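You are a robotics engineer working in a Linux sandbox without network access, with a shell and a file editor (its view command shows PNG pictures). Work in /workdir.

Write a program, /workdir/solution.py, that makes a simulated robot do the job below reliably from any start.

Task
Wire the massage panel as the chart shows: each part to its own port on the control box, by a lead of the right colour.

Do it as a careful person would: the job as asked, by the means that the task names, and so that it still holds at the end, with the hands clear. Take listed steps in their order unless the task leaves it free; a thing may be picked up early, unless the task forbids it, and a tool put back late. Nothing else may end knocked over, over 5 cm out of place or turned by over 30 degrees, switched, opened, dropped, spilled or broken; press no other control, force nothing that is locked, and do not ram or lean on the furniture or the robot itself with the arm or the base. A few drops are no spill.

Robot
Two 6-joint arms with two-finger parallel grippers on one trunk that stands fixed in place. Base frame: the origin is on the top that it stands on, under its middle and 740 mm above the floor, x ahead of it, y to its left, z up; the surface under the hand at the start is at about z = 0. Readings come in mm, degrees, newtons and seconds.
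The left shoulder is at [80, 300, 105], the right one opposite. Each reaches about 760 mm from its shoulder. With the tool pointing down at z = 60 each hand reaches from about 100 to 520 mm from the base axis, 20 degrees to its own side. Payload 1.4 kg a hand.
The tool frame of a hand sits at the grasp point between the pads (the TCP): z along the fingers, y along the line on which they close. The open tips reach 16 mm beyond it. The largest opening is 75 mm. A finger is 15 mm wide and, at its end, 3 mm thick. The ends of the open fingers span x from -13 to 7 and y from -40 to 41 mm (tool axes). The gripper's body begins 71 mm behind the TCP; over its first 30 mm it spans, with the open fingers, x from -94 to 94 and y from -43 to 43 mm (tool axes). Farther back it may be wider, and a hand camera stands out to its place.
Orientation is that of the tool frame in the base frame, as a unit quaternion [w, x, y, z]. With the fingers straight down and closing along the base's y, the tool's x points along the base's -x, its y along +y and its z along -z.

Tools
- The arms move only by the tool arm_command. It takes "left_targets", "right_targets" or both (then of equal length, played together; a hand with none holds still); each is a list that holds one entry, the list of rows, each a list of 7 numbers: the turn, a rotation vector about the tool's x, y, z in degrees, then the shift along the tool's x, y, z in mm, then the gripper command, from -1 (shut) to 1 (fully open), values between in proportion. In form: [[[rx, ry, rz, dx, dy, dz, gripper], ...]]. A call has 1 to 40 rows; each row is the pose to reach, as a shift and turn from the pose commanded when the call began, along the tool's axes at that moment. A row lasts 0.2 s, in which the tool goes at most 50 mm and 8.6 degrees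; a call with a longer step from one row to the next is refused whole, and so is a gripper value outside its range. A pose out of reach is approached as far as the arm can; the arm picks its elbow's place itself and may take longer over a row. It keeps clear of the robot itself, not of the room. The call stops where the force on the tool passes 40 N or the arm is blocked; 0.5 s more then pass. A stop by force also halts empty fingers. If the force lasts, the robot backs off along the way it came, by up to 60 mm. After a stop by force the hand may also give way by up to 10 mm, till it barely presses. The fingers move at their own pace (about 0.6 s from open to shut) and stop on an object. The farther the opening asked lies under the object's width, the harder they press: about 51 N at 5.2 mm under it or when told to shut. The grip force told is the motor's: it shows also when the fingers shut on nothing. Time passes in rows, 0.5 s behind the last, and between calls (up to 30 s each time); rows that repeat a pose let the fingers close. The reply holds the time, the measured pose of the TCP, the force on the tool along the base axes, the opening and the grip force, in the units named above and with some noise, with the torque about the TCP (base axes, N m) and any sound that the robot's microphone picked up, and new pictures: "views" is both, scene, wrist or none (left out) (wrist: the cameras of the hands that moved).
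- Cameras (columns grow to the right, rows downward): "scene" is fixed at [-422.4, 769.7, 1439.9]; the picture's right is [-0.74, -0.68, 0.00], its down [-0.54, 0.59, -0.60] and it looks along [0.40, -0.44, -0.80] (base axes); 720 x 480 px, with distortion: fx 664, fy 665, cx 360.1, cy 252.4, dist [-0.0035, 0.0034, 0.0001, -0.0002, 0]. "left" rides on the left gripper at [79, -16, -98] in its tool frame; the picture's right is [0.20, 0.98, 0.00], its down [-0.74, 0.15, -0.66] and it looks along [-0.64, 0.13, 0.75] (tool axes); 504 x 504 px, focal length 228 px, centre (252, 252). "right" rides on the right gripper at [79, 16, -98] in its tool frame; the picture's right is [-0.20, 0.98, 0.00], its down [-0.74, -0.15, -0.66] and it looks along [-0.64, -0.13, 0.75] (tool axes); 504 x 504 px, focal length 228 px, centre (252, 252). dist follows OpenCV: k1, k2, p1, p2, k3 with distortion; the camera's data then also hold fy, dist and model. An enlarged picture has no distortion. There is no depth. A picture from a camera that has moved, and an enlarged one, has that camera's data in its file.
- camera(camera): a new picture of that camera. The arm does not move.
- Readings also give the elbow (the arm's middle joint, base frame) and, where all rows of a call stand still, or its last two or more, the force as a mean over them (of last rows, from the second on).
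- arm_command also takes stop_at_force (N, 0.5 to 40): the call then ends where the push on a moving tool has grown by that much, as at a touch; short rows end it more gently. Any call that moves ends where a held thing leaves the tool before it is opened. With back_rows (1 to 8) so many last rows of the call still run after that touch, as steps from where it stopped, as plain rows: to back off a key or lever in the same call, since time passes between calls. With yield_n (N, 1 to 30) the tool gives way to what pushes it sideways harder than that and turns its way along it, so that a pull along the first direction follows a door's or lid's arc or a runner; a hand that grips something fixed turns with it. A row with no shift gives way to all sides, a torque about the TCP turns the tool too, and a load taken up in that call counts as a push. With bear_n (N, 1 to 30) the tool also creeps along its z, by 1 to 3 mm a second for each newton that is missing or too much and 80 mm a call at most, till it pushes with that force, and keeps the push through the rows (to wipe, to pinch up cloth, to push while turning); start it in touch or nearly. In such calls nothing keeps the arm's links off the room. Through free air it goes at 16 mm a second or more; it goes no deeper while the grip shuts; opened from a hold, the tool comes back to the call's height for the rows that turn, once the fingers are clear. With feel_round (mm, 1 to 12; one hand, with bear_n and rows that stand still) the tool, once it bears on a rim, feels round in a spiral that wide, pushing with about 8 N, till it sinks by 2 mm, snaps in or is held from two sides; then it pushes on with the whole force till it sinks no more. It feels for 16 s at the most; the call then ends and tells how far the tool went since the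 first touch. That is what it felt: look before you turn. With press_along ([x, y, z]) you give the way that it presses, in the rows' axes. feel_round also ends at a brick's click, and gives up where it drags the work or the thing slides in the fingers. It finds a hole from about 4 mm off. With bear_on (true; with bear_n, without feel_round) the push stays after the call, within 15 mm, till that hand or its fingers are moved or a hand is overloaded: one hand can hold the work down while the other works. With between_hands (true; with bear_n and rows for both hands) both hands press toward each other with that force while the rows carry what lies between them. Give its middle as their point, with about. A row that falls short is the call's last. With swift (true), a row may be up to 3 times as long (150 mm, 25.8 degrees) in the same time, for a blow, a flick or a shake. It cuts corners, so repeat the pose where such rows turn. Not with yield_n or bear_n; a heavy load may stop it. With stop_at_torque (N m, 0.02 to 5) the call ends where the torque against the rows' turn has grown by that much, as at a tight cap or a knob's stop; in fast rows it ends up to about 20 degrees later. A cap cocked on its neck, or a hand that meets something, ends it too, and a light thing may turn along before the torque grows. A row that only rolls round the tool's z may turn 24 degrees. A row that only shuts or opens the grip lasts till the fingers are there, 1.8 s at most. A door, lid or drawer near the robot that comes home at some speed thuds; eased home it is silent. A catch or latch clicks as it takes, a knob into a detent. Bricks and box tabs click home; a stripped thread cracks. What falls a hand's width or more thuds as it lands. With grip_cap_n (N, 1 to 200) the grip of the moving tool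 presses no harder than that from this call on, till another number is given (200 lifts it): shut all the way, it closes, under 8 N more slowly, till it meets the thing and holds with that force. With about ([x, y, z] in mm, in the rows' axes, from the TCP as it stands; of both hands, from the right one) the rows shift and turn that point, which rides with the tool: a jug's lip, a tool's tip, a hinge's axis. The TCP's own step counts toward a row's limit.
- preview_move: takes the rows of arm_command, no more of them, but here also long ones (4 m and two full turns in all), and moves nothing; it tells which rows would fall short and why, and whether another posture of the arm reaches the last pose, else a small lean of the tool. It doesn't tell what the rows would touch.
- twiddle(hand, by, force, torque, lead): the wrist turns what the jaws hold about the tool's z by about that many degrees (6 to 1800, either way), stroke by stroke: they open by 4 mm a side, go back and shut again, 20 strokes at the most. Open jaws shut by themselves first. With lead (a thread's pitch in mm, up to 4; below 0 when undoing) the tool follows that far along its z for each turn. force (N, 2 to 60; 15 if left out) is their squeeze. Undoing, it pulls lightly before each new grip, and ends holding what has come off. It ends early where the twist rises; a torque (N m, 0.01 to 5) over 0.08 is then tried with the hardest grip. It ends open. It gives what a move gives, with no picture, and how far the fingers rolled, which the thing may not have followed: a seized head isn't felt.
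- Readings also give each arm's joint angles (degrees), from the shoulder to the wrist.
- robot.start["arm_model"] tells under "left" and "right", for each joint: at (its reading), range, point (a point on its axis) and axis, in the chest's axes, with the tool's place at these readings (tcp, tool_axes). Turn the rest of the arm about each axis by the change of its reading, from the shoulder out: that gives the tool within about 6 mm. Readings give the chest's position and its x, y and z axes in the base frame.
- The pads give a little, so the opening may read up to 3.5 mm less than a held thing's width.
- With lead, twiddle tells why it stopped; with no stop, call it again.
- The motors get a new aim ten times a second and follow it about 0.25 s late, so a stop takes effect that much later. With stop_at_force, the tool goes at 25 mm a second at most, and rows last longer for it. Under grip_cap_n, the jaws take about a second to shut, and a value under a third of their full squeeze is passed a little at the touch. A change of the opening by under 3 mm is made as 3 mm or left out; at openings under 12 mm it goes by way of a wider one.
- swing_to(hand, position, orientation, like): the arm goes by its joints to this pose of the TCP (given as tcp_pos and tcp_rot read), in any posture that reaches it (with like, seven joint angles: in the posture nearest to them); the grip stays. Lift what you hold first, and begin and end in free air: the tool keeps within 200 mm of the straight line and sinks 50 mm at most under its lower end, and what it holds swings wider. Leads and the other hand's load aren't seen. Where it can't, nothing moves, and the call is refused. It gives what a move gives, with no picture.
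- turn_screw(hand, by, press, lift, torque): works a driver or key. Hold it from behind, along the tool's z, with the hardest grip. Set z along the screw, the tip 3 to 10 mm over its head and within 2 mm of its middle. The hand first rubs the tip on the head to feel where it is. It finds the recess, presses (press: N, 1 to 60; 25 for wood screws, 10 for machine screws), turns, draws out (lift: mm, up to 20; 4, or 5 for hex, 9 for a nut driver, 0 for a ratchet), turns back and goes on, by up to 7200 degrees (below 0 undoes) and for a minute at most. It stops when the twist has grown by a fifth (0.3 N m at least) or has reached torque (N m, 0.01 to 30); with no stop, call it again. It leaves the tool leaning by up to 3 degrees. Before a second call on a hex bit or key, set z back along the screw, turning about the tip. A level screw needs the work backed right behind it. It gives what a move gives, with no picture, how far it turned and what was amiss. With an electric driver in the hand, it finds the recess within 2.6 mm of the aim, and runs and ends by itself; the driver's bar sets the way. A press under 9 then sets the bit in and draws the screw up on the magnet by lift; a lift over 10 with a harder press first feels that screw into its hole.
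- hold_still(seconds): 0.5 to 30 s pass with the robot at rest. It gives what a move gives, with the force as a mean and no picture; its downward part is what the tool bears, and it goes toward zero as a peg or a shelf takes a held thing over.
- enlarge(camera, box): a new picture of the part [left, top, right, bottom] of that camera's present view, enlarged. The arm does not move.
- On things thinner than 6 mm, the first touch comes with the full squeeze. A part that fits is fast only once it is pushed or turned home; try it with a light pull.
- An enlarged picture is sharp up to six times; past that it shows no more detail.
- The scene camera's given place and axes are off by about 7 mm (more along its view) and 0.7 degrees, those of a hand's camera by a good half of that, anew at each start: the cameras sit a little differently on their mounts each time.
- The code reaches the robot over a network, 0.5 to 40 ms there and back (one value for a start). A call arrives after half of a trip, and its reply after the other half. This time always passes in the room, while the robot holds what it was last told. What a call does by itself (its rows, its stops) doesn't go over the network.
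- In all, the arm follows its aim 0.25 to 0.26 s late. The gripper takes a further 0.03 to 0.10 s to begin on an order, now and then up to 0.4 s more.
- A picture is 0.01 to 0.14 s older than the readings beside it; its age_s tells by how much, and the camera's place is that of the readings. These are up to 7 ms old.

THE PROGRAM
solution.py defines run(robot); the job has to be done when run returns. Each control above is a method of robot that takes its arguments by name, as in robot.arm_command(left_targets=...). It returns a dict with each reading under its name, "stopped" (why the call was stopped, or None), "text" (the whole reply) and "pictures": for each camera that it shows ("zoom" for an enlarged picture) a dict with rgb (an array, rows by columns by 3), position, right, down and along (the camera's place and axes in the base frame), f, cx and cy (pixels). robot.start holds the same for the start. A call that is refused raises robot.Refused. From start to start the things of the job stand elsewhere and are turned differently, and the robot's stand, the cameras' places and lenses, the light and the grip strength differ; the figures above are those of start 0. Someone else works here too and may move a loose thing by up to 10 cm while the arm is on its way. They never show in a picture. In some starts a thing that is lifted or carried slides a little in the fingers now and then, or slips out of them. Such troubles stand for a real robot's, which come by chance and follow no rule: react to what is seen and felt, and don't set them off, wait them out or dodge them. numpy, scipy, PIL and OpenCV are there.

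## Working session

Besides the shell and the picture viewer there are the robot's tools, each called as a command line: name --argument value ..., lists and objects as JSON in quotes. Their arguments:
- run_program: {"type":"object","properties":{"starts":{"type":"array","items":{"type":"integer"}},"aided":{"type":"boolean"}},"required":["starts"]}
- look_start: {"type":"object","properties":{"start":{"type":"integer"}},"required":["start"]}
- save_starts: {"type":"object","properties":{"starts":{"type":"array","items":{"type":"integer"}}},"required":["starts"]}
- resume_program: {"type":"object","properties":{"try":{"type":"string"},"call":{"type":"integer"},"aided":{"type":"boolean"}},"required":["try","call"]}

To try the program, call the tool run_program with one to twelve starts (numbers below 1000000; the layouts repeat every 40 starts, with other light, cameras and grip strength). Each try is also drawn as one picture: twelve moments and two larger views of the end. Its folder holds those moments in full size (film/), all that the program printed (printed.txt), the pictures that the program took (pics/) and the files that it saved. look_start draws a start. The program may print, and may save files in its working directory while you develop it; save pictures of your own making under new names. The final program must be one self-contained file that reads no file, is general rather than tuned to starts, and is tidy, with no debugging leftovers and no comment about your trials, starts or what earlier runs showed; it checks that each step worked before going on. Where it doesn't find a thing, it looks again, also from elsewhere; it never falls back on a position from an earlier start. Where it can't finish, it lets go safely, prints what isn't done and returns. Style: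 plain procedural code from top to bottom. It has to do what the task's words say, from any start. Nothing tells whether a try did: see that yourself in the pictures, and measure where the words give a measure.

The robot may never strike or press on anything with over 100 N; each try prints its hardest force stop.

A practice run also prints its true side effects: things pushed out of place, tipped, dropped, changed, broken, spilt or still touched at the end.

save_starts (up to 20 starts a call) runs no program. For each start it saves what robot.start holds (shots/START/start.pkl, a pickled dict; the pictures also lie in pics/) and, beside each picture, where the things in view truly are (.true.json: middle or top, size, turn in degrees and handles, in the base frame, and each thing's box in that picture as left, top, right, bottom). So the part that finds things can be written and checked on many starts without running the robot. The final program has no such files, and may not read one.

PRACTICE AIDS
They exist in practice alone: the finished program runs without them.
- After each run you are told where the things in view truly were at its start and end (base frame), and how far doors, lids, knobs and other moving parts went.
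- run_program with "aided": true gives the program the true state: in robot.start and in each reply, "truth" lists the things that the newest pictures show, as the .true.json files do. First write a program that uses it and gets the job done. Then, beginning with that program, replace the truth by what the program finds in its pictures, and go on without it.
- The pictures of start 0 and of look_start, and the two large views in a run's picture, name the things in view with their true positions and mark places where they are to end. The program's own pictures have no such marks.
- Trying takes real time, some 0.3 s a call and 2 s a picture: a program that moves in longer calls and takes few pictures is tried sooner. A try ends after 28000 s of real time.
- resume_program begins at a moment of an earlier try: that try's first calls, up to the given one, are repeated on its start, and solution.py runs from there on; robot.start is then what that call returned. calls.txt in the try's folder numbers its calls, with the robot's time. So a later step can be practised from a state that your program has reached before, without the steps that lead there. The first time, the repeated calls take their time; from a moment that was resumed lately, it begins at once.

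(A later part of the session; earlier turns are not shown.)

run_program --starts '[23,63,103,143,183,223,19,59,99,139,179,219]' --aided true

```text
start 23: the program ran to its end; ended at 209 s after 146 calls; force stops 0; side effects: none; picture: runs/033_start23/film.png
truly, at the start (base frame, mm): grey lead middle [356.0, 606.0, 3.0]; grey plug middle [212.0, 606.0, 6.0], turned -90.0 degrees; grey plug middle [500.0, 606.0, 6.0], turned -90.0 degrees; grey lead middle [356.0, 166.0, 3.0]; grey plug middle [212.0, 166.0, 6.0], turned -90.0 degrees; grey plug middle [500.0, 166.0, 6.0], turned -90.0 degrees; grey lead middle [297.0, 705.0, 3.0]; grey plug middle [154.0, 722.0, 6.0], turned -97.0 degrees; grey plug middle [439.0, 688.0, 6.0], turned -97.0 degrees; grey lead middle [266.0, 58.0, 3.0]; grey plug middle [123.0, 62.0, 6.0], turned -92.0 degrees; grey plug middle [410.0, 54.0, 6.0], turned -92.0 degrees; red lead middle [344.0, 652.0, 3.0]; red plug middle [200.0, 650.0, 6.0], turned -89.0 degrees; red plug middle [488.0, 653.0, 6.0], turned -89.0 degrees; blue lead middle [347.0, 111.0, 3.0]
truly, at the end (base frame, mm): grey lead middle [356.0, 606.0, 3.0]; grey plug middle [212.0, 606.0, 6.0], turned -90.0 degrees; grey plug middle [500.0, 606.0, 6.0], turned -90.0 degrees; grey lead middle [356.0, 166.0, 3.0]; grey plug middle [212.0, 166.0, 6.0], turned -90.0 degrees; grey plug middle [500.0, 166.0, 6.0], turned -90.0 degrees; grey lead middle [297.0, 705.0, 3.0]; grey plug middle [154.0, 722.0, 6.0], turned -97.0 degrees; grey plug middle [439.0, 688.0, 6.0], turned -97.0 degrees; grey lead middle [266.0, 58.0, 3.0]; grey plug middle [410.0, 54.0, 6.0], turned -92.0 degrees; red lead middle [344.0, 652.0, 3.0]; red plug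 middle [200.0, 650.0, 6.0], turned -89.0 degrees; red plug middle [488.0, 653.0, 6.0], turned -89.0 degrees; blue lead middle [347.0, 111.0, 3.0]; blue plug middle [201.0, 109.0, 6.0], turned -89.0 degrees
enough

start 63: the program ran to its end; ended at 197 s after 141 calls; force stops 0; side effects: none; picture: runs/033_start63/film.png
truly, at the start (base frame, mm): grey lead middle [356.0, 606.0, 3.0]; grey plug middle [212.0, 606.0, 6.0], turned -90.0 degrees; grey plug middle [500.0, 606.0, 6.0], turned -90.0 degrees; grey lead middle [356.0, 166.0, 3.0]; grey plug middle [212.0, 166.0, 6.0], turned -90.0 degrees; grey plug middle [500.0, 166.0, 6.0], turned -90.0 degrees; grey lead middle [297.0, 705.0, 3.0]; grey plug middle [154.0, 722.0, 6.0], turned -97.0 degrees; grey plug middle [439.0, 688.0, 6.0], turned -97.0 degrees; grey lead middle [266.0, 58.0, 3.0]; grey plug middle [123.0, 62.0, 6.0], turned -92.0 degrees; grey plug middle [410.0, 54.0, 6.0], turned -92.0 degrees; red lead middle [344.0, 652.0, 3.0]; red plug middle [200.0, 650.0, 6.0], turned -89.0 degrees; red plug middle [488.0, 653.0, 6.0], turned -89.0 degrees; blue lead middle [347.0, 111.0, 3.0]
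truly, at the end (base frame, mm): grey lead middle [356.0, 606.0, 3.0]; grey plug middle [212.0, 606.0, 6.0], turned -90.0 degrees; grey plug middle [500.0, 606.0, 6.0], turned -90.0 degrees; grey lead middle [356.0, 166.0, 3.0]; grey plug middle [212.0, 166.0, 6.0], turned -90.0 degrees; grey plug middle [500.0, 166.0, 6.0], turned -90.0 degrees; grey lead middle [297.0, 705.0, 3.0]; grey plug middle [154.0, 722.0, 6.0], turned -97.0 degrees; grey plug middle [439.0, 688.0, 6.0], turned -97.0 degrees; grey lead middle [266.0, 58.0, 3.0]; grey plug middle [410.0, 54.0, 6.0], turned -92.0 degrees; red lead middle [344.0, 652.0, 3.0]; red plug middle [200.0, 650.0, 6.0], turned -89.0 degrees; red plug middle [488.0, 653.0, 6.0], turned -89.0 degrees; blue lead middle [347.0, 111.0, 3.0]; blue plug middle [201.0, 109.0, 6.0], turned -89.0 degrees
enough

start 103: the program ran to its end; ended at 203 s after 146 calls; force stops 0; side effects: none; picture: runs/033_start103/film.png
truly, at the start (base frame, mm): grey lead middle [356.0, 606.0, 3.0]; grey plug middle [212.0, 606.0, 6.0], turned -90.0 degrees; grey plug middle [500.0, 606.0, 6.0], turned -90.0 degrees; grey lead middle [356.0, 166.0, 3.0]; grey plug middle [212.0, 166.0, 6.0], turned -90.0 degrees; grey plug middle [500.0, 166.0, 6.0], turned -90.0 degrees; grey lead middle [297.0, 705.0, 3.0]; grey plug middle [154.0, 722.0, 6.0], turned -97.0 degrees; grey lead middle [266.0, 58.0, 3.0]; grey plug middle [123.0, 62.0, 6.0], turned -92.0 degrees; grey plug middle [410.0, 54.0, 6.0], turned -92.0 degrees; red lead middle [344.0, 652.0, 3.0]; red plug middle [200.0, 650.0, 6.0], turned -89.0 degrees; red plug middle [488.0, 653.0, 6.0], turned -89.0 degrees; blue lead middle [347.0, 111.0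, 3.0]; blue plug middle [201.0, 109.0, 6.0], turned -89.0 degrees
truly, at the end (base frame, mm): grey lead middle [356.0, 606.0, 3.0]; grey plug middle [500.0, 606.0, 6.0], turned -90.0 degrees; grey lead middle [356.0, 166.0, 3.0]; grey plug middle [212.0, 166.0, 6.0], turned -90.0 degrees; grey plug middle [500.0, 166.0, 6.0], turned -90.0 degrees; grey lead middle [297.0, 705.0, 3.0]; grey plug middle [439.0, 688.0, 6.0], turned -97.0 degrees; grey lead middle [266.0, 58.0, 3.0]; grey plug middle [123.0, 62.0, 6.0], turned -92.0 degrees; grey plug middle [410.0, 54.0, 6.0], turned -92.0 degrees; red lead middle [344.0, 652.0, 3.0]; red plug middle [488.0, 653.0, 6.0], turned -89.0 degrees; blue lead middle [347.0, 111.0, 3.0]; blue plug middle [201.0, 109.0, 6.0], turned -89.0 degrees; blue plug middle [493.0, 114.0, 6.0], turned -89.0 degrees; yellow lead middle [345.0, 357.0, 72.0]
enough

start 143: the program ran to its end; ended at 207 s after 147 calls; force stops 0; side effects: none; picture: runs/033_start143/film.png
truly, at the start (base frame, mm): grey lead middle [356.0, 606.0, 3.0]; grey plug middle [212.0, 606.0, 6.0], turned -90.0 degrees; grey plug middle [500.0, 606.0, 6.0], turned -90.0 degrees; grey lead middle [356.0, 166.0, 3.0]; grey plug middle [212.0, 166.0, 6.0], turned -90.0 degrees; grey plug middle [500.0, 166.0, 6.0], turned -90.0 degrees; grey lead middle [297.0, 705.0, 3.0]; grey plug middle [154.0, 722.0, 6.0], turned -97.0 degrees; grey plug middle [439.0, 688.0, 6.0], turned -97.0 degrees; grey lead middle [266.0, 58.0, 3.0]; grey plug middle [123.0, 62.0, 6.0], turned -92.0 degrees; grey plug middle [410.0, 54.0, 6.0], turned -92.0 degrees; red lead middle [344.0, 652.0, 3.0]; red plug middle [200.0, 650.0, 6.0], turned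 -89.0 degrees; red plug middle [488.0, 653.0, 6.0], turned -89.0 degrees; blue lead middle [347.0, 111.0, 3.0]
truly, at the end (base frame, mm): grey lead middle [356.0, 606.0, 3.0]; grey plug middle [212.0, 606.0, 6.0], turned -90.0 degrees; grey plug middle [500.0, 606.0, 6.0], turned -90.0 degrees; grey lead middle [356.0, 166.0, 3.0]; grey plug middle [212.0, 166.0, 6.0], turned -90.0 degrees; grey plug middle [500.0, 166.0, 6.0], turned -90.0 degrees; grey lead middle [297.0, 705.0, 3.0]; grey plug middle [154.0, 722.0, 6.0], turned -97.0 degrees; grey plug middle [439.0, 688.0, 6.0], turned -97.0 degrees; grey lead middle [266.0, 58.0, 3.0]; grey plug middle [410.0, 54.0, 6.0], turned -92.0 degrees; red lead middle [344.0, 652.0, 3.0]; red plug middle [200.0, 650.0, 6.0], turned -89.0 degrees; red plug middle [488.0, 653.0, 6.0], turned -89.0 degrees; blue lead middle [347.0, 111.0, 3.0]; blue plug middle [201.0, 109.0, 6.0], turned -89.0 degrees
enough

start 183: the program ran to its end; ended at 202 s after 142 calls; force stops 0; side effects: none; picture: runs/033_start183/film.png
truly, at the start (base frame, mm): grey lead middle [356.0, 606.0, 3.0]; grey plug middle [212.0, 606.0, 6.0], turned -90.0 degrees; grey plug middle [500.0, 606.0, 6.0], turned -90.0 degrees; grey lead middle [356.0, 166.0, 3.0]; grey plug middle [212.0, 166.0, 6.0], turned -90.0 degrees; grey plug middle [500.0, 166.0, 6.0], turned -90.0 degrees; grey lead middle [297.0, 705.0, 3.0]; grey plug middle [154.0, 722.0, 6.0], turned -97.0 degrees; grey plug middle [439.0, 688.0, 6.0], turned -97.0 degrees; grey lead middle [266.0, 58.0, 3.0]; grey plug middle [123.0, 62.0, 6.0], turned -92.0 degrees; grey plug middle [410.0, 54.0, 6.0], turned -92.0 degrees; red lead middle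 [344.0, 652.0, 3.0]; red plug middle [200.0, 650.0, 6.0], turned -89.0 degrees; red plug middle [488.0, 653.0, 6.0], turned -89.0 degrees; blue lead middle [347.0, 111.0, 3.0]
truly, at the end (base frame, mm): grey lead middle [356.0, 606.0, 3.0]; grey plug middle [212.0, 606.0, 6.0], turned -90.0 degrees; grey plug middle [500.0, 606.0, 6.0], turned -90.0 degrees; grey lead middle [356.0, 166.0, 3.0]; grey plug middle [212.0, 166.0, 6.0], turned -90.0 degrees; grey plug middle [500.0, 166.0, 6.0], turned -90.0 degrees; grey lead middle [297.0, 705.0, 3.0]; grey plug middle [154.0, 722.0, 6.0], turned -97.0 degrees; grey plug middle [439.0, 688.0, 6.0], turned -97.0 degrees; grey lead middle [266.0, 58.0, 3.0]; grey plug middle [410.0, 54.0, 6.0], turned -92.0 degrees; red lead middle [344.0, 652.0, 3.0]; red plug middle [200.0, 650.0, 6.0], turned -89.0 degrees; red plug middle [488.0, 653.0, 6.0], turned -89.0 degrees; blue lead middle [347.0, 111.0, 3.0]; blue plug middle [201.0, 109.0, 6.0], turned -89.0 degrees
enough

start 223: the program ran to its end; ended at 200 s after 145 calls; force stops 0; side effects: none; picture: runs/033_start223/film.png
truly, at the start (base frame, mm): grey lead middle [356.0, 606.0, 3.0]; grey plug middle [212.0, 606.0, 6.0], turned -90.0 degrees; grey plug middle [500.0, 606.0, 6.0], turned -90.0 degrees; grey lead middle [356.0, 166.0, 3.0]; grey plug middle [212.0, 166.0, 6.0], turned -90.0 degrees; grey plug middle [500.0, 166.0, 6.0], turned -90.0 degrees; grey lead middle [297.0, 705.0, 3.0]; grey plug middle [154.0, 722.0, 6.0], turned -97.0 degrees; grey plug middle [439.0, 688.0, 6.0], turned -97.0 degrees; grey lead middle [266.0, 58.0, 3.0]; grey plug middle [410.0, 54.0, 6.0], turned -92.0 degrees; red lead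 middle [344.0, 652.0, 3.0]; red plug middle [200.0, 650.0, 6.0], turned -89.0 degrees; red plug middle [488.0, 653.0, 6.0], turned -89.0 degrees; blue lead middle [347.0, 111.0, 3.0]; blue plug middle [201.0, 109.0, 6.0], turned -89.0 degrees
truly, at the end (base frame, mm): grey lead middle [356.0, 606.0, 3.0]; grey plug middle [212.0, 606.0, 6.0], turned -90.0 degrees; grey plug middle [500.0, 606.0, 6.0], turned -90.0 degrees; grey lead middle [356.0, 166.0, 3.0]; grey plug middle [212.0, 166.0, 6.0], turned -90.0 degrees; grey plug middle [500.0, 166.0, 6.0], turned -90.0 degrees; grey lead middle [297.0, 705.0, 3.0]; grey plug middle [154.0, 722.0, 6.0], turned -97.0 degrees; grey plug middle [439.0, 688.0, 6.0], turned -97.0 degrees; grey lead middle [266.0, 58.0, 3.0]; grey plug middle [123.0, 62.0, 6.0], turned -92.0 degrees; grey plug middle [410.0, 54.0, 6.0], turned -92.0 degrees; red lead middle [344.0, 652.0, 3.0]; red plug middle [200.0, 650.0, 6.0], turned -89.0 degrees; red plug middle [488.0, 653.0, 6.0], turned -89.0 degrees; blue lead middle [347.0, 111.0, 3.0]
enough

start 19: the program ran to its end; ended at 187 s after 131 calls; force stops 0; side effects: none; picture: runs/033_start19/film.png
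truly, at the start (base frame, mm): grey lead middle [356.0, 606.0, 3.0]; grey plug middle [212.0, 606.0, 6.0], turned -90.0 degrees; grey plug middle [500.0, 606.0, 6.0], turned -90.0 degrees; grey lead middle [364.0, 164.0, 3.0]; grey plug middle [221.0, 159.0, 6.0], turned -88.0 degrees; grey plug middle [508.0, 168.0, 6.0], turned -88.0 degrees; grey lead middle [379.0, 676.0, 3.0]; grey plug middle [236.0, 688.0, 6.0], turned -95.0 degrees; grey plug middle [522.0, 663.0, 6.0], turned -95.0 degrees; grey lead middle [434.0, 70.0, 3.0]; grey plug middle [293.0, 41.0, 6.0], turned -79.0 degrees; grey plug middle [575.0, 98.0, 6.0], turned -79.0 degrees; red lead middle [356.0, 645.0, 3.0]; red plug middle [212.0, 644.0, 6.0], turned -90.0 degrees; red plug middle [500.0, 644.0, 6.0], turned -90.0 degrees; blue lead middle [343.0, 97.0, 3.0]
truly, at the end (base frame, mm): grey lead middle [356.0, 606.0, 3.0]; grey plug middle [212.0, 606.0, 6.0], turned -90.0 degrees; grey plug middle [500.0, 606.0, 6.0], turned -90.0 degrees; grey lead middle [364.0, 164.0, 3.0]; grey plug middle [221.0, 159.0, 6.0], turned -88.0 degrees; grey plug middle [508.0, 168.0, 6.0], turned -88.0 degrees; grey lead middle [379.0, 676.0, 3.0]; grey plug middle [236.0, 688.0, 6.0], turned -95.0 degrees; grey plug middle [522.0, 663.0, 6.0], turned -95.0 degrees; grey lead middle [434.0, 70.0, 3.0]; grey plug middle [293.0, 41.0, 6.0], turned -79.0 degrees; grey plug middle [575.0, 98.0, 6.0], turned -79.0 degrees; red lead middle [356.0, 645.0, 3.0]; red plug middle [212.0, 644.0, 6.0], turned -90.0 degrees; red plug middle [500.0, 644.0, 6.0], turned -90.0 degrees; blue lead middle [343.0, 97.0, 3.0]
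enough

start 59: the program ran to its end; ended at 197 s after 138 calls; force stops 0; side effects: none; picture: runs/033_start59/film.png
truly, at the start (base frame, mm): grey lead middle [356.0, 606.0, 3.0]; grey plug middle [212.0, 606.0, 6.0], turned -90.0 degrees; grey plug middle [500.0, 606.0, 6.0], turned -90.0 degrees; grey lead middle [364.0, 164.0, 3.0]; grey plug middle [221.0, 159.0, 6.0], turned -88.0 degrees; grey plug middle [508.0, 168.0, 6.0], turned -88.0 degrees; grey lead middle [379.0, 676.0, 3.0]; grey plug middle [236.0, 688.0, 6.0], turned -95.0 degrees; grey plug middle [522.0, 663.0, 6.0], turned -95.0 degrees; grey lead middle [434.0, 70.0, 3.0]; grey plug middle [293.0, 41.0, 6.0], turned -79.0 degrees; grey plug middle [575.0, 98.0, 6.0], turned -79.0 degrees; red lead middle [356.0, 645.0, 3.0]; red plug middle [212.0, 644.0, 6.0], turned -90.0 degrees; red plug middle [500.0, 644.0, 6.0], turned -90.0 degrees; blue lead middle [343.0, 97.0, 3.0]
truly, at the end (base frame, mm): grey lead middle [356.0, 606.0, 3.0]; grey plug middle [212.0, 606.0, 6.0], turned -90.0 degrees; grey plug middle [500.0, 606.0, 6.0], turned -90.0 degrees; grey lead middle [364.0, 164.0, 3.0]; grey plug middle [221.0, 159.0, 6.0], turned -88.0 degrees; grey plug middle [508.0, 168.0, 6.0], turned -88.0 degrees; grey lead middle [379.0, 676.0, 3.0]; grey plug middle [236.0, 688.0, 6.0], turned -95.0 degrees; grey plug middle [522.0, 663.0, 6.0], turned -95.0 degrees; grey lead middle [434.0, 70.0, 3.0]; grey plug middle [293.0, 41.0, 6.0], turned -79.0 degrees; grey plug middle [575.0, 98.0, 6.0], turned -79.0 degrees; red lead middle [356.0, 645.0, 3.0]; red plug middle [212.0, 644.0, 6.0], turned -90.0 degrees; red plug middle [500.0, 644.0, 6.0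], turned -90.0 degrees; blue lead middle [343.0, 97.0, 3.0]
enough

start 99: the program ran to its end; ended at 193 s after 137 calls; force stops 0; side effects: none; picture: runs/033_start99/film.png
truly, at the start (base frame, mm): grey lead middle [356.0, 606.0, 3.0]; grey plug middle [212.0, 606.0, 6.0], turned -90.0 degrees; grey plug middle [500.0, 606.0, 6.0], turned -90.0 degrees; grey lead middle [364.0, 164.0, 3.0]; grey plug middle [221.0, 159.0, 6.0], turned -88.0 degrees; grey plug middle [508.0, 168.0, 6.0], turned -88.0 degrees; grey lead middle [379.0, 676.0, 3.0]; grey plug middle [236.0, 688.0, 6.0], turned -95.0 degrees; grey plug middle [522.0, 663.0, 6.0], turned -95.0 degrees; grey lead middle [434.0, 70.0, 3.0]; grey plug middle [293.0, 41.0, 6.0], turned -79.0 degrees; grey plug middle [575.0, 98.0, 6.0], turned -79.0 degrees; red lead middle [356.0, 645.0, 3.0]; red plug middle [212.0, 644.0, 6.0], turned -90.0 degrees; red plug middle [500.0, 644.0, 6.0], turned -90.0 degrees; blue lead middle [343.0, 97.0, 3.0]
truly, at the end (base frame, mm): grey lead middle [356.0, 606.0, 3.0]; grey plug middle [212.0, 606.0, 6.0], turned -90.0 degrees; grey plug middle [500.0, 606.0, 6.0], turned -90.0 degrees; grey lead middle [364.0, 164.0, 3.0]; grey plug middle [221.0, 159.0, 6.0], turned -88.0 degrees; grey plug middle [508.0, 168.0, 6.0], turned -88.0 degrees; grey lead middle [379.0, 676.0, 3.0]; grey plug middle [236.0, 688.0, 6.0], turned -95.0 degrees; grey plug middle [522.0, 663.0, 6.0], turned -95.0 degrees; grey lead middle [434.0, 70.0, 3.0]; grey plug middle [293.0, 41.0, 6.0], turned -79.0 degrees; grey plug middle [575.0, 98.0, 6.0], turned -79.0 degrees; red lead middle [356.0, 645.0, 3.0]; red plug middle [212.0, 644.0, 6.0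], turned -90.0 degrees; red plug middle [500.0, 644.0, 6.0], turned -90.0 degrees; blue lead middle [343.0, 97.0, 3.0]
enough

start 139: the program ran to its end; ended at 246 s after 143 calls; force stops 0; side effects: none; picture: runs/033_start139/film.png
truly, at the start (base frame, mm): grey lead middle [356.0, 606.0, 3.0]; grey plug middle [212.0, 606.0, 6.0], turned -90.0 degrees; grey plug middle [500.0, 606.0, 6.0], turned -90.0 degrees; grey lead middle [364.0, 164.0, 3.0]; grey plug middle [221.0, 159.0, 6.0], turned -88.0 degrees; grey plug middle [508.0, 168.0, 6.0], turned -88.0 degrees; grey lead middle [379.0, 676.0, 3.0]; grey plug middle [236.0, 688.0, 6.0], turned -95.0 degrees; grey plug middle [522.0, 663.0, 6.0], turned -95.0 degrees; grey lead middle [434.0, 70.0, 3.0]; grey plug middle [293.0, 41.0, 6.0], turned -79.0 degrees; grey plug middle [575.0, 98.0, 6.0], turned -79.0 degrees; red lead middle [356.0, 645.0, 3.0]; red plug middle [212.0, 644.0, 6.0], turned -90.0 degrees; red plug middle [500.0, 644.0, 6.0], turned -90.0 degrees; blue lead middle [343.0, 97.0, 3.0]
truly, at the end (base frame, mm): grey lead middle [356.0, 606.0, 3.0]; grey plug middle [212.0, 606.0, 6.0], turned -90.0 degrees; grey plug middle [500.0, 606.0, 6.0], turned -90.0 degrees; grey lead middle [364.0, 164.0, 3.0]; grey plug middle [221.0, 159.0, 6.0], turned -88.0 degrees; grey plug middle [508.0, 168.0, 6.0], turned -88.0 degrees; grey lead middle [379.0, 676.0, 3.0]; grey plug middle [236.0, 688.0, 6.0], turned -95.0 degrees; grey plug middle [522.0, 663.0, 6.0], turned -95.0 degrees; grey lead middle [434.0, 70.0, 3.0]; grey plug middle [293.0, 41.0, 6.0], turned -79.0 degrees; grey plug middle [575.0, 98.0, 6.0], turned -79.0 degrees; red lead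 middle [356.0, 645.0, 3.0]; red plug middle [212.0, 644.0, 6.0], turned -90.0 degrees; red plug middle [500.0, 644.0, 6.0], turned -90.0 degrees; blue lead middle [343.0, 97.0, 3.0]
BATT: the free end can't be had.
BATT: stopped in row 6 (left hand): the force on the tool changed by as much as was asked; the commanded pose now lies on the row's line, as far along as the tool got.
BATT: stopped in row 6 (left hand): the force on the tool changed by as much as was asked; the commanded pose now lies on the row's line, as far along as the tool got.
enough

start 179: the program ran to its end; ended at 199 s after 141 calls; force stops 0; side effects: none; picture: runs/033_start179/film.png
truly, at the start (base frame, mm): grey lead middle [356.0, 606.0, 3.0]; grey plug middle [212.0, 606.0, 6.0], turned -90.0 degrees; grey plug middle [500.0, 606.0, 6.0], turned -90.0 degrees; grey lead middle [364.0, 164.0, 3.0]; grey plug middle [221.0, 159.0, 6.0], turned -88.0 degrees; grey plug middle [508.0, 168.0, 6.0], turned -88.0 degrees; grey lead middle [379.0, 676.0, 3.0]; grey plug middle [236.0, 688.0, 6.0], turned -95.0 degrees; grey plug middle [522.0, 663.0, 6.0], turned -95.0 degrees; grey lead middle [434.0, 70.0, 3.0]; grey plug middle [293.0, 41.0, 6.0], turned -79.0 degrees; grey plug middle [575.0, 98.0, 6.0], turned -79.0 degrees; red lead middle [356.0, 645.0, 3.0]; red plug middle [212.0, 644.0, 6.0], turned -90.0 degrees; red plug middle [500.0, 644.0, 6.0], turned -90.0 degrees; blue lead middle [343.0, 97.0, 3.0]
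truly, at the end (base frame, mm): grey lead middle [356.0, 606.0, 3.0]; grey plug middle [212.0, 606.0, 6.0], turned -90.0 degrees; grey plug middle [500.0, 606.0, 6.0], turned -90.0 degrees; grey lead middle [364.0, 164.0, 3.0]; grey plug middle [221.0, 159.0, 6.0], turned -88.0 degrees; grey plug middle [508.0, 168.0, 6.0], turned -88.0 degrees; grey lead middle [379.0, 676.0, 3.0]; grey plug middle [236.0, 688.0, 6.0], turned -95.0 degrees; grey plug middle [522.0, 663.0, 6.0], turned -95.0 degrees; grey lead middle [434.0, 70.0, 3.0]; grey plug middle [293.0, 41.0, 6.0], turned -79.0 degrees; grey plug middle [575.0, 98.0, 6.0], turned -79.0 degrees; red lead middle [356.0, 645.0, 3.0]; red plug middle [212.0, 644.0, 6.0], turned -90.0 degrees; red plug middle [500.0, 644.0, 6.0], turned -90.0 degrees; blue lead middle [343.0, 97.0, 3.0]
enough

start 219: the program ran to its end; ended at 188 s after 132 calls; force stops 0; side effects: none; picture: runs/033_start219/film.png
truly, at the start (base frame, mm): grey lead middle [356.0, 606.0, 3.0]; grey plug middle [212.0, 606.0, 6.0], turned -90.0 degrees; grey plug middle [500.0, 606.0, 6.0], turned -90.0 degrees; grey lead middle [364.0, 164.0, 3.0]; grey plug middle [221.0, 159.0, 6.0], turned -88.0 degrees; grey plug middle [508.0, 168.0, 6.0], turned -88.0 degrees; grey lead middle [379.0, 676.0, 3.0]; grey plug middle [236.0, 688.0, 6.0], turned -95.0 degrees; grey plug middle [522.0, 663.0, 6.0], turned -95.0 degrees; grey lead middle [434.0, 70.0, 3.0]; grey plug middle [293.0, 41.0, 6.0], turned -79.0 degrees; grey plug middle [575.0, 98.0, 6.0], turned -79.0 degrees; red lead middle [356.0, 645.0, 3.0]; red plug middle [212.0, 644.0, 6.0], turned -90.0 degrees; red plug middle [500.0, 644.0, 6.0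], turned -90.0 degrees; blue lead middle [343.0, 97.0, 3.0]
truly, at the end (base frame, mm): grey lead middle [356.0, 606.0, 3.0]; grey plug middle [212.0, 606.0, 6.0], turned -90.0 degrees; grey plug middle [500.0, 606.0, 6.0], turned -90.0 degrees; grey lead middle [364.0, 164.0, 3.0]; grey plug middle [221.0, 159.0, 6.0], turned -88.0 degrees; grey plug middle [508.0, 168.0, 6.0], turned -88.0 degrees; grey lead middle [379.0, 676.0, 3.0]; grey plug middle [236.0, 688.0, 6.0], turned -95.0 degrees; grey plug middle [522.0, 663.0, 6.0], turned -95.0 degrees; grey lead middle [434.0, 70.0, 3.0]; grey plug middle [293.0, 41.0, 6.0], turned -79.0 degrees; grey plug middle [575.0, 98.0, 6.0], turned -79.0 degrees; red lead middle [356.0, 645.0, 3.0]; red plug middle [212.0, 644.0, 6.0], turned -90.0 degrees; red plug middle [500.0, 644.0, 6.0], turned -90.0 degrees; blue lead middle [343.0, 97.0, 3.0]
enough
```

```bash
cd /workdir; ls; ls runs 2>/dev/null | tail -20; cd src; ls; cat top.py; cat z.py
```

```text
__pycache__
dev
pics
runs
shots
solution.py
src
start0
032_start23
032_start29
032_start4
032_start59
032_start63
032_start7
032_start9
032_start99
033_start103
033_start139
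033_start143
033_start179
033_start183
033_start19
033_start219
033_start223
033_start23
033_start59
033_start63
033_start99
c.py
crop.py
dbg.py
ev.py
final.py
hf.py
hf2.py
hop.py
lay.py
lay2.py
lay3.py
mk
mot.py
mot2.py
n.sh
off.py
p1.py
p2.py
p3.py
p4.py
pan.py
piv.py
pk.py
pk2.py
pk3.py
pp.py
prev.py
prev2.py
t.py
top.py
tq.py
tr.sh
v.py
w.py
x1.py
x2.py
z.py
exec(open('/workdir/src/off.py').read())
# top.py cols RUN:call ...  top views of the panel
cols=int(sys.argv[1]); ims=[]
for spec in sys.argv[2:]:
    run,c=spec.split(':'); p=[p for p in load(run) if p.by=='follow_panel' and p.call<=int(c)][-1]; px(p)
    im=top_view(p,np.array([-150,-135,50.]),(270,270),1)[::-1,::-1,::-1].clip(0,255); im=np.ascontiguousarray((255*(im/255)**.8).astype('u1'))
    cv2.putText(im,f'{run[:3]} {run[9:]} {p.call}',(4,16),0,.5,(0,255,255),1); ims.append(im)
while len(ims)%cols: ims.append(0*ims[0])
cv2.imwrite('/workdir/pics/m.png',np.vstack([np.hstack(ims[i:i+cols]) for i in range(0,len(ims),cols)]))
exec(open('/workdir/src/off.py').read())
for run in sys.argv[1:]:
    L=load(run); last={}; C=L[3].error[6:9]*[1,1,0]
    for p in L:
        for t in p.truth:
            if 46<t['centre'][2]<54 and t.get('tilt',90)<12:
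                s=min(SOCKETS,key=lambda s:span(s,t['centre']+C)); k=tuple(s[:2].astype(int)); z=t['centre'][2]
                if span(s,t['centre']+C)<14 and p.tag!='insert':
                    if z>=49 and last.get(k)!=z or last.get(k,0)>=49 and z<49: print(run,p.call,p.tag,k,t['name'],last.get(k),'->',z,t['tilt'])
                    last[k]=z
```

```bash
cd /workdir/src; for d in ../runs/033_*; do echo $d $(grep -h VARIANT $d/notes.txt); done; python3 top.py 6 $(for s in 23 63 103 143 183 223 19 59 99 139 179 219; do echo 033_start$s:9999; done)
```

```text
../runs/033_start103 0 VARIANT 0
../runs/033_start139 0 VARIANT 4
../runs/033_start143 0 VARIANT 3
../runs/033_start179 0 VARIANT 4
../runs/033_start183 0 VARIANT 2
../runs/033_start19 0 VARIANT 5
../runs/033_start219 0 VARIANT 5
../runs/033_start223 0 VARIANT 3
../runs/033_start23 0 VARIANT 0
../runs/033_start59 0 VARIANT 1
../runs/033_start63 0 VARIANT 2
../runs/033_start99 0 VARIANT 1
```

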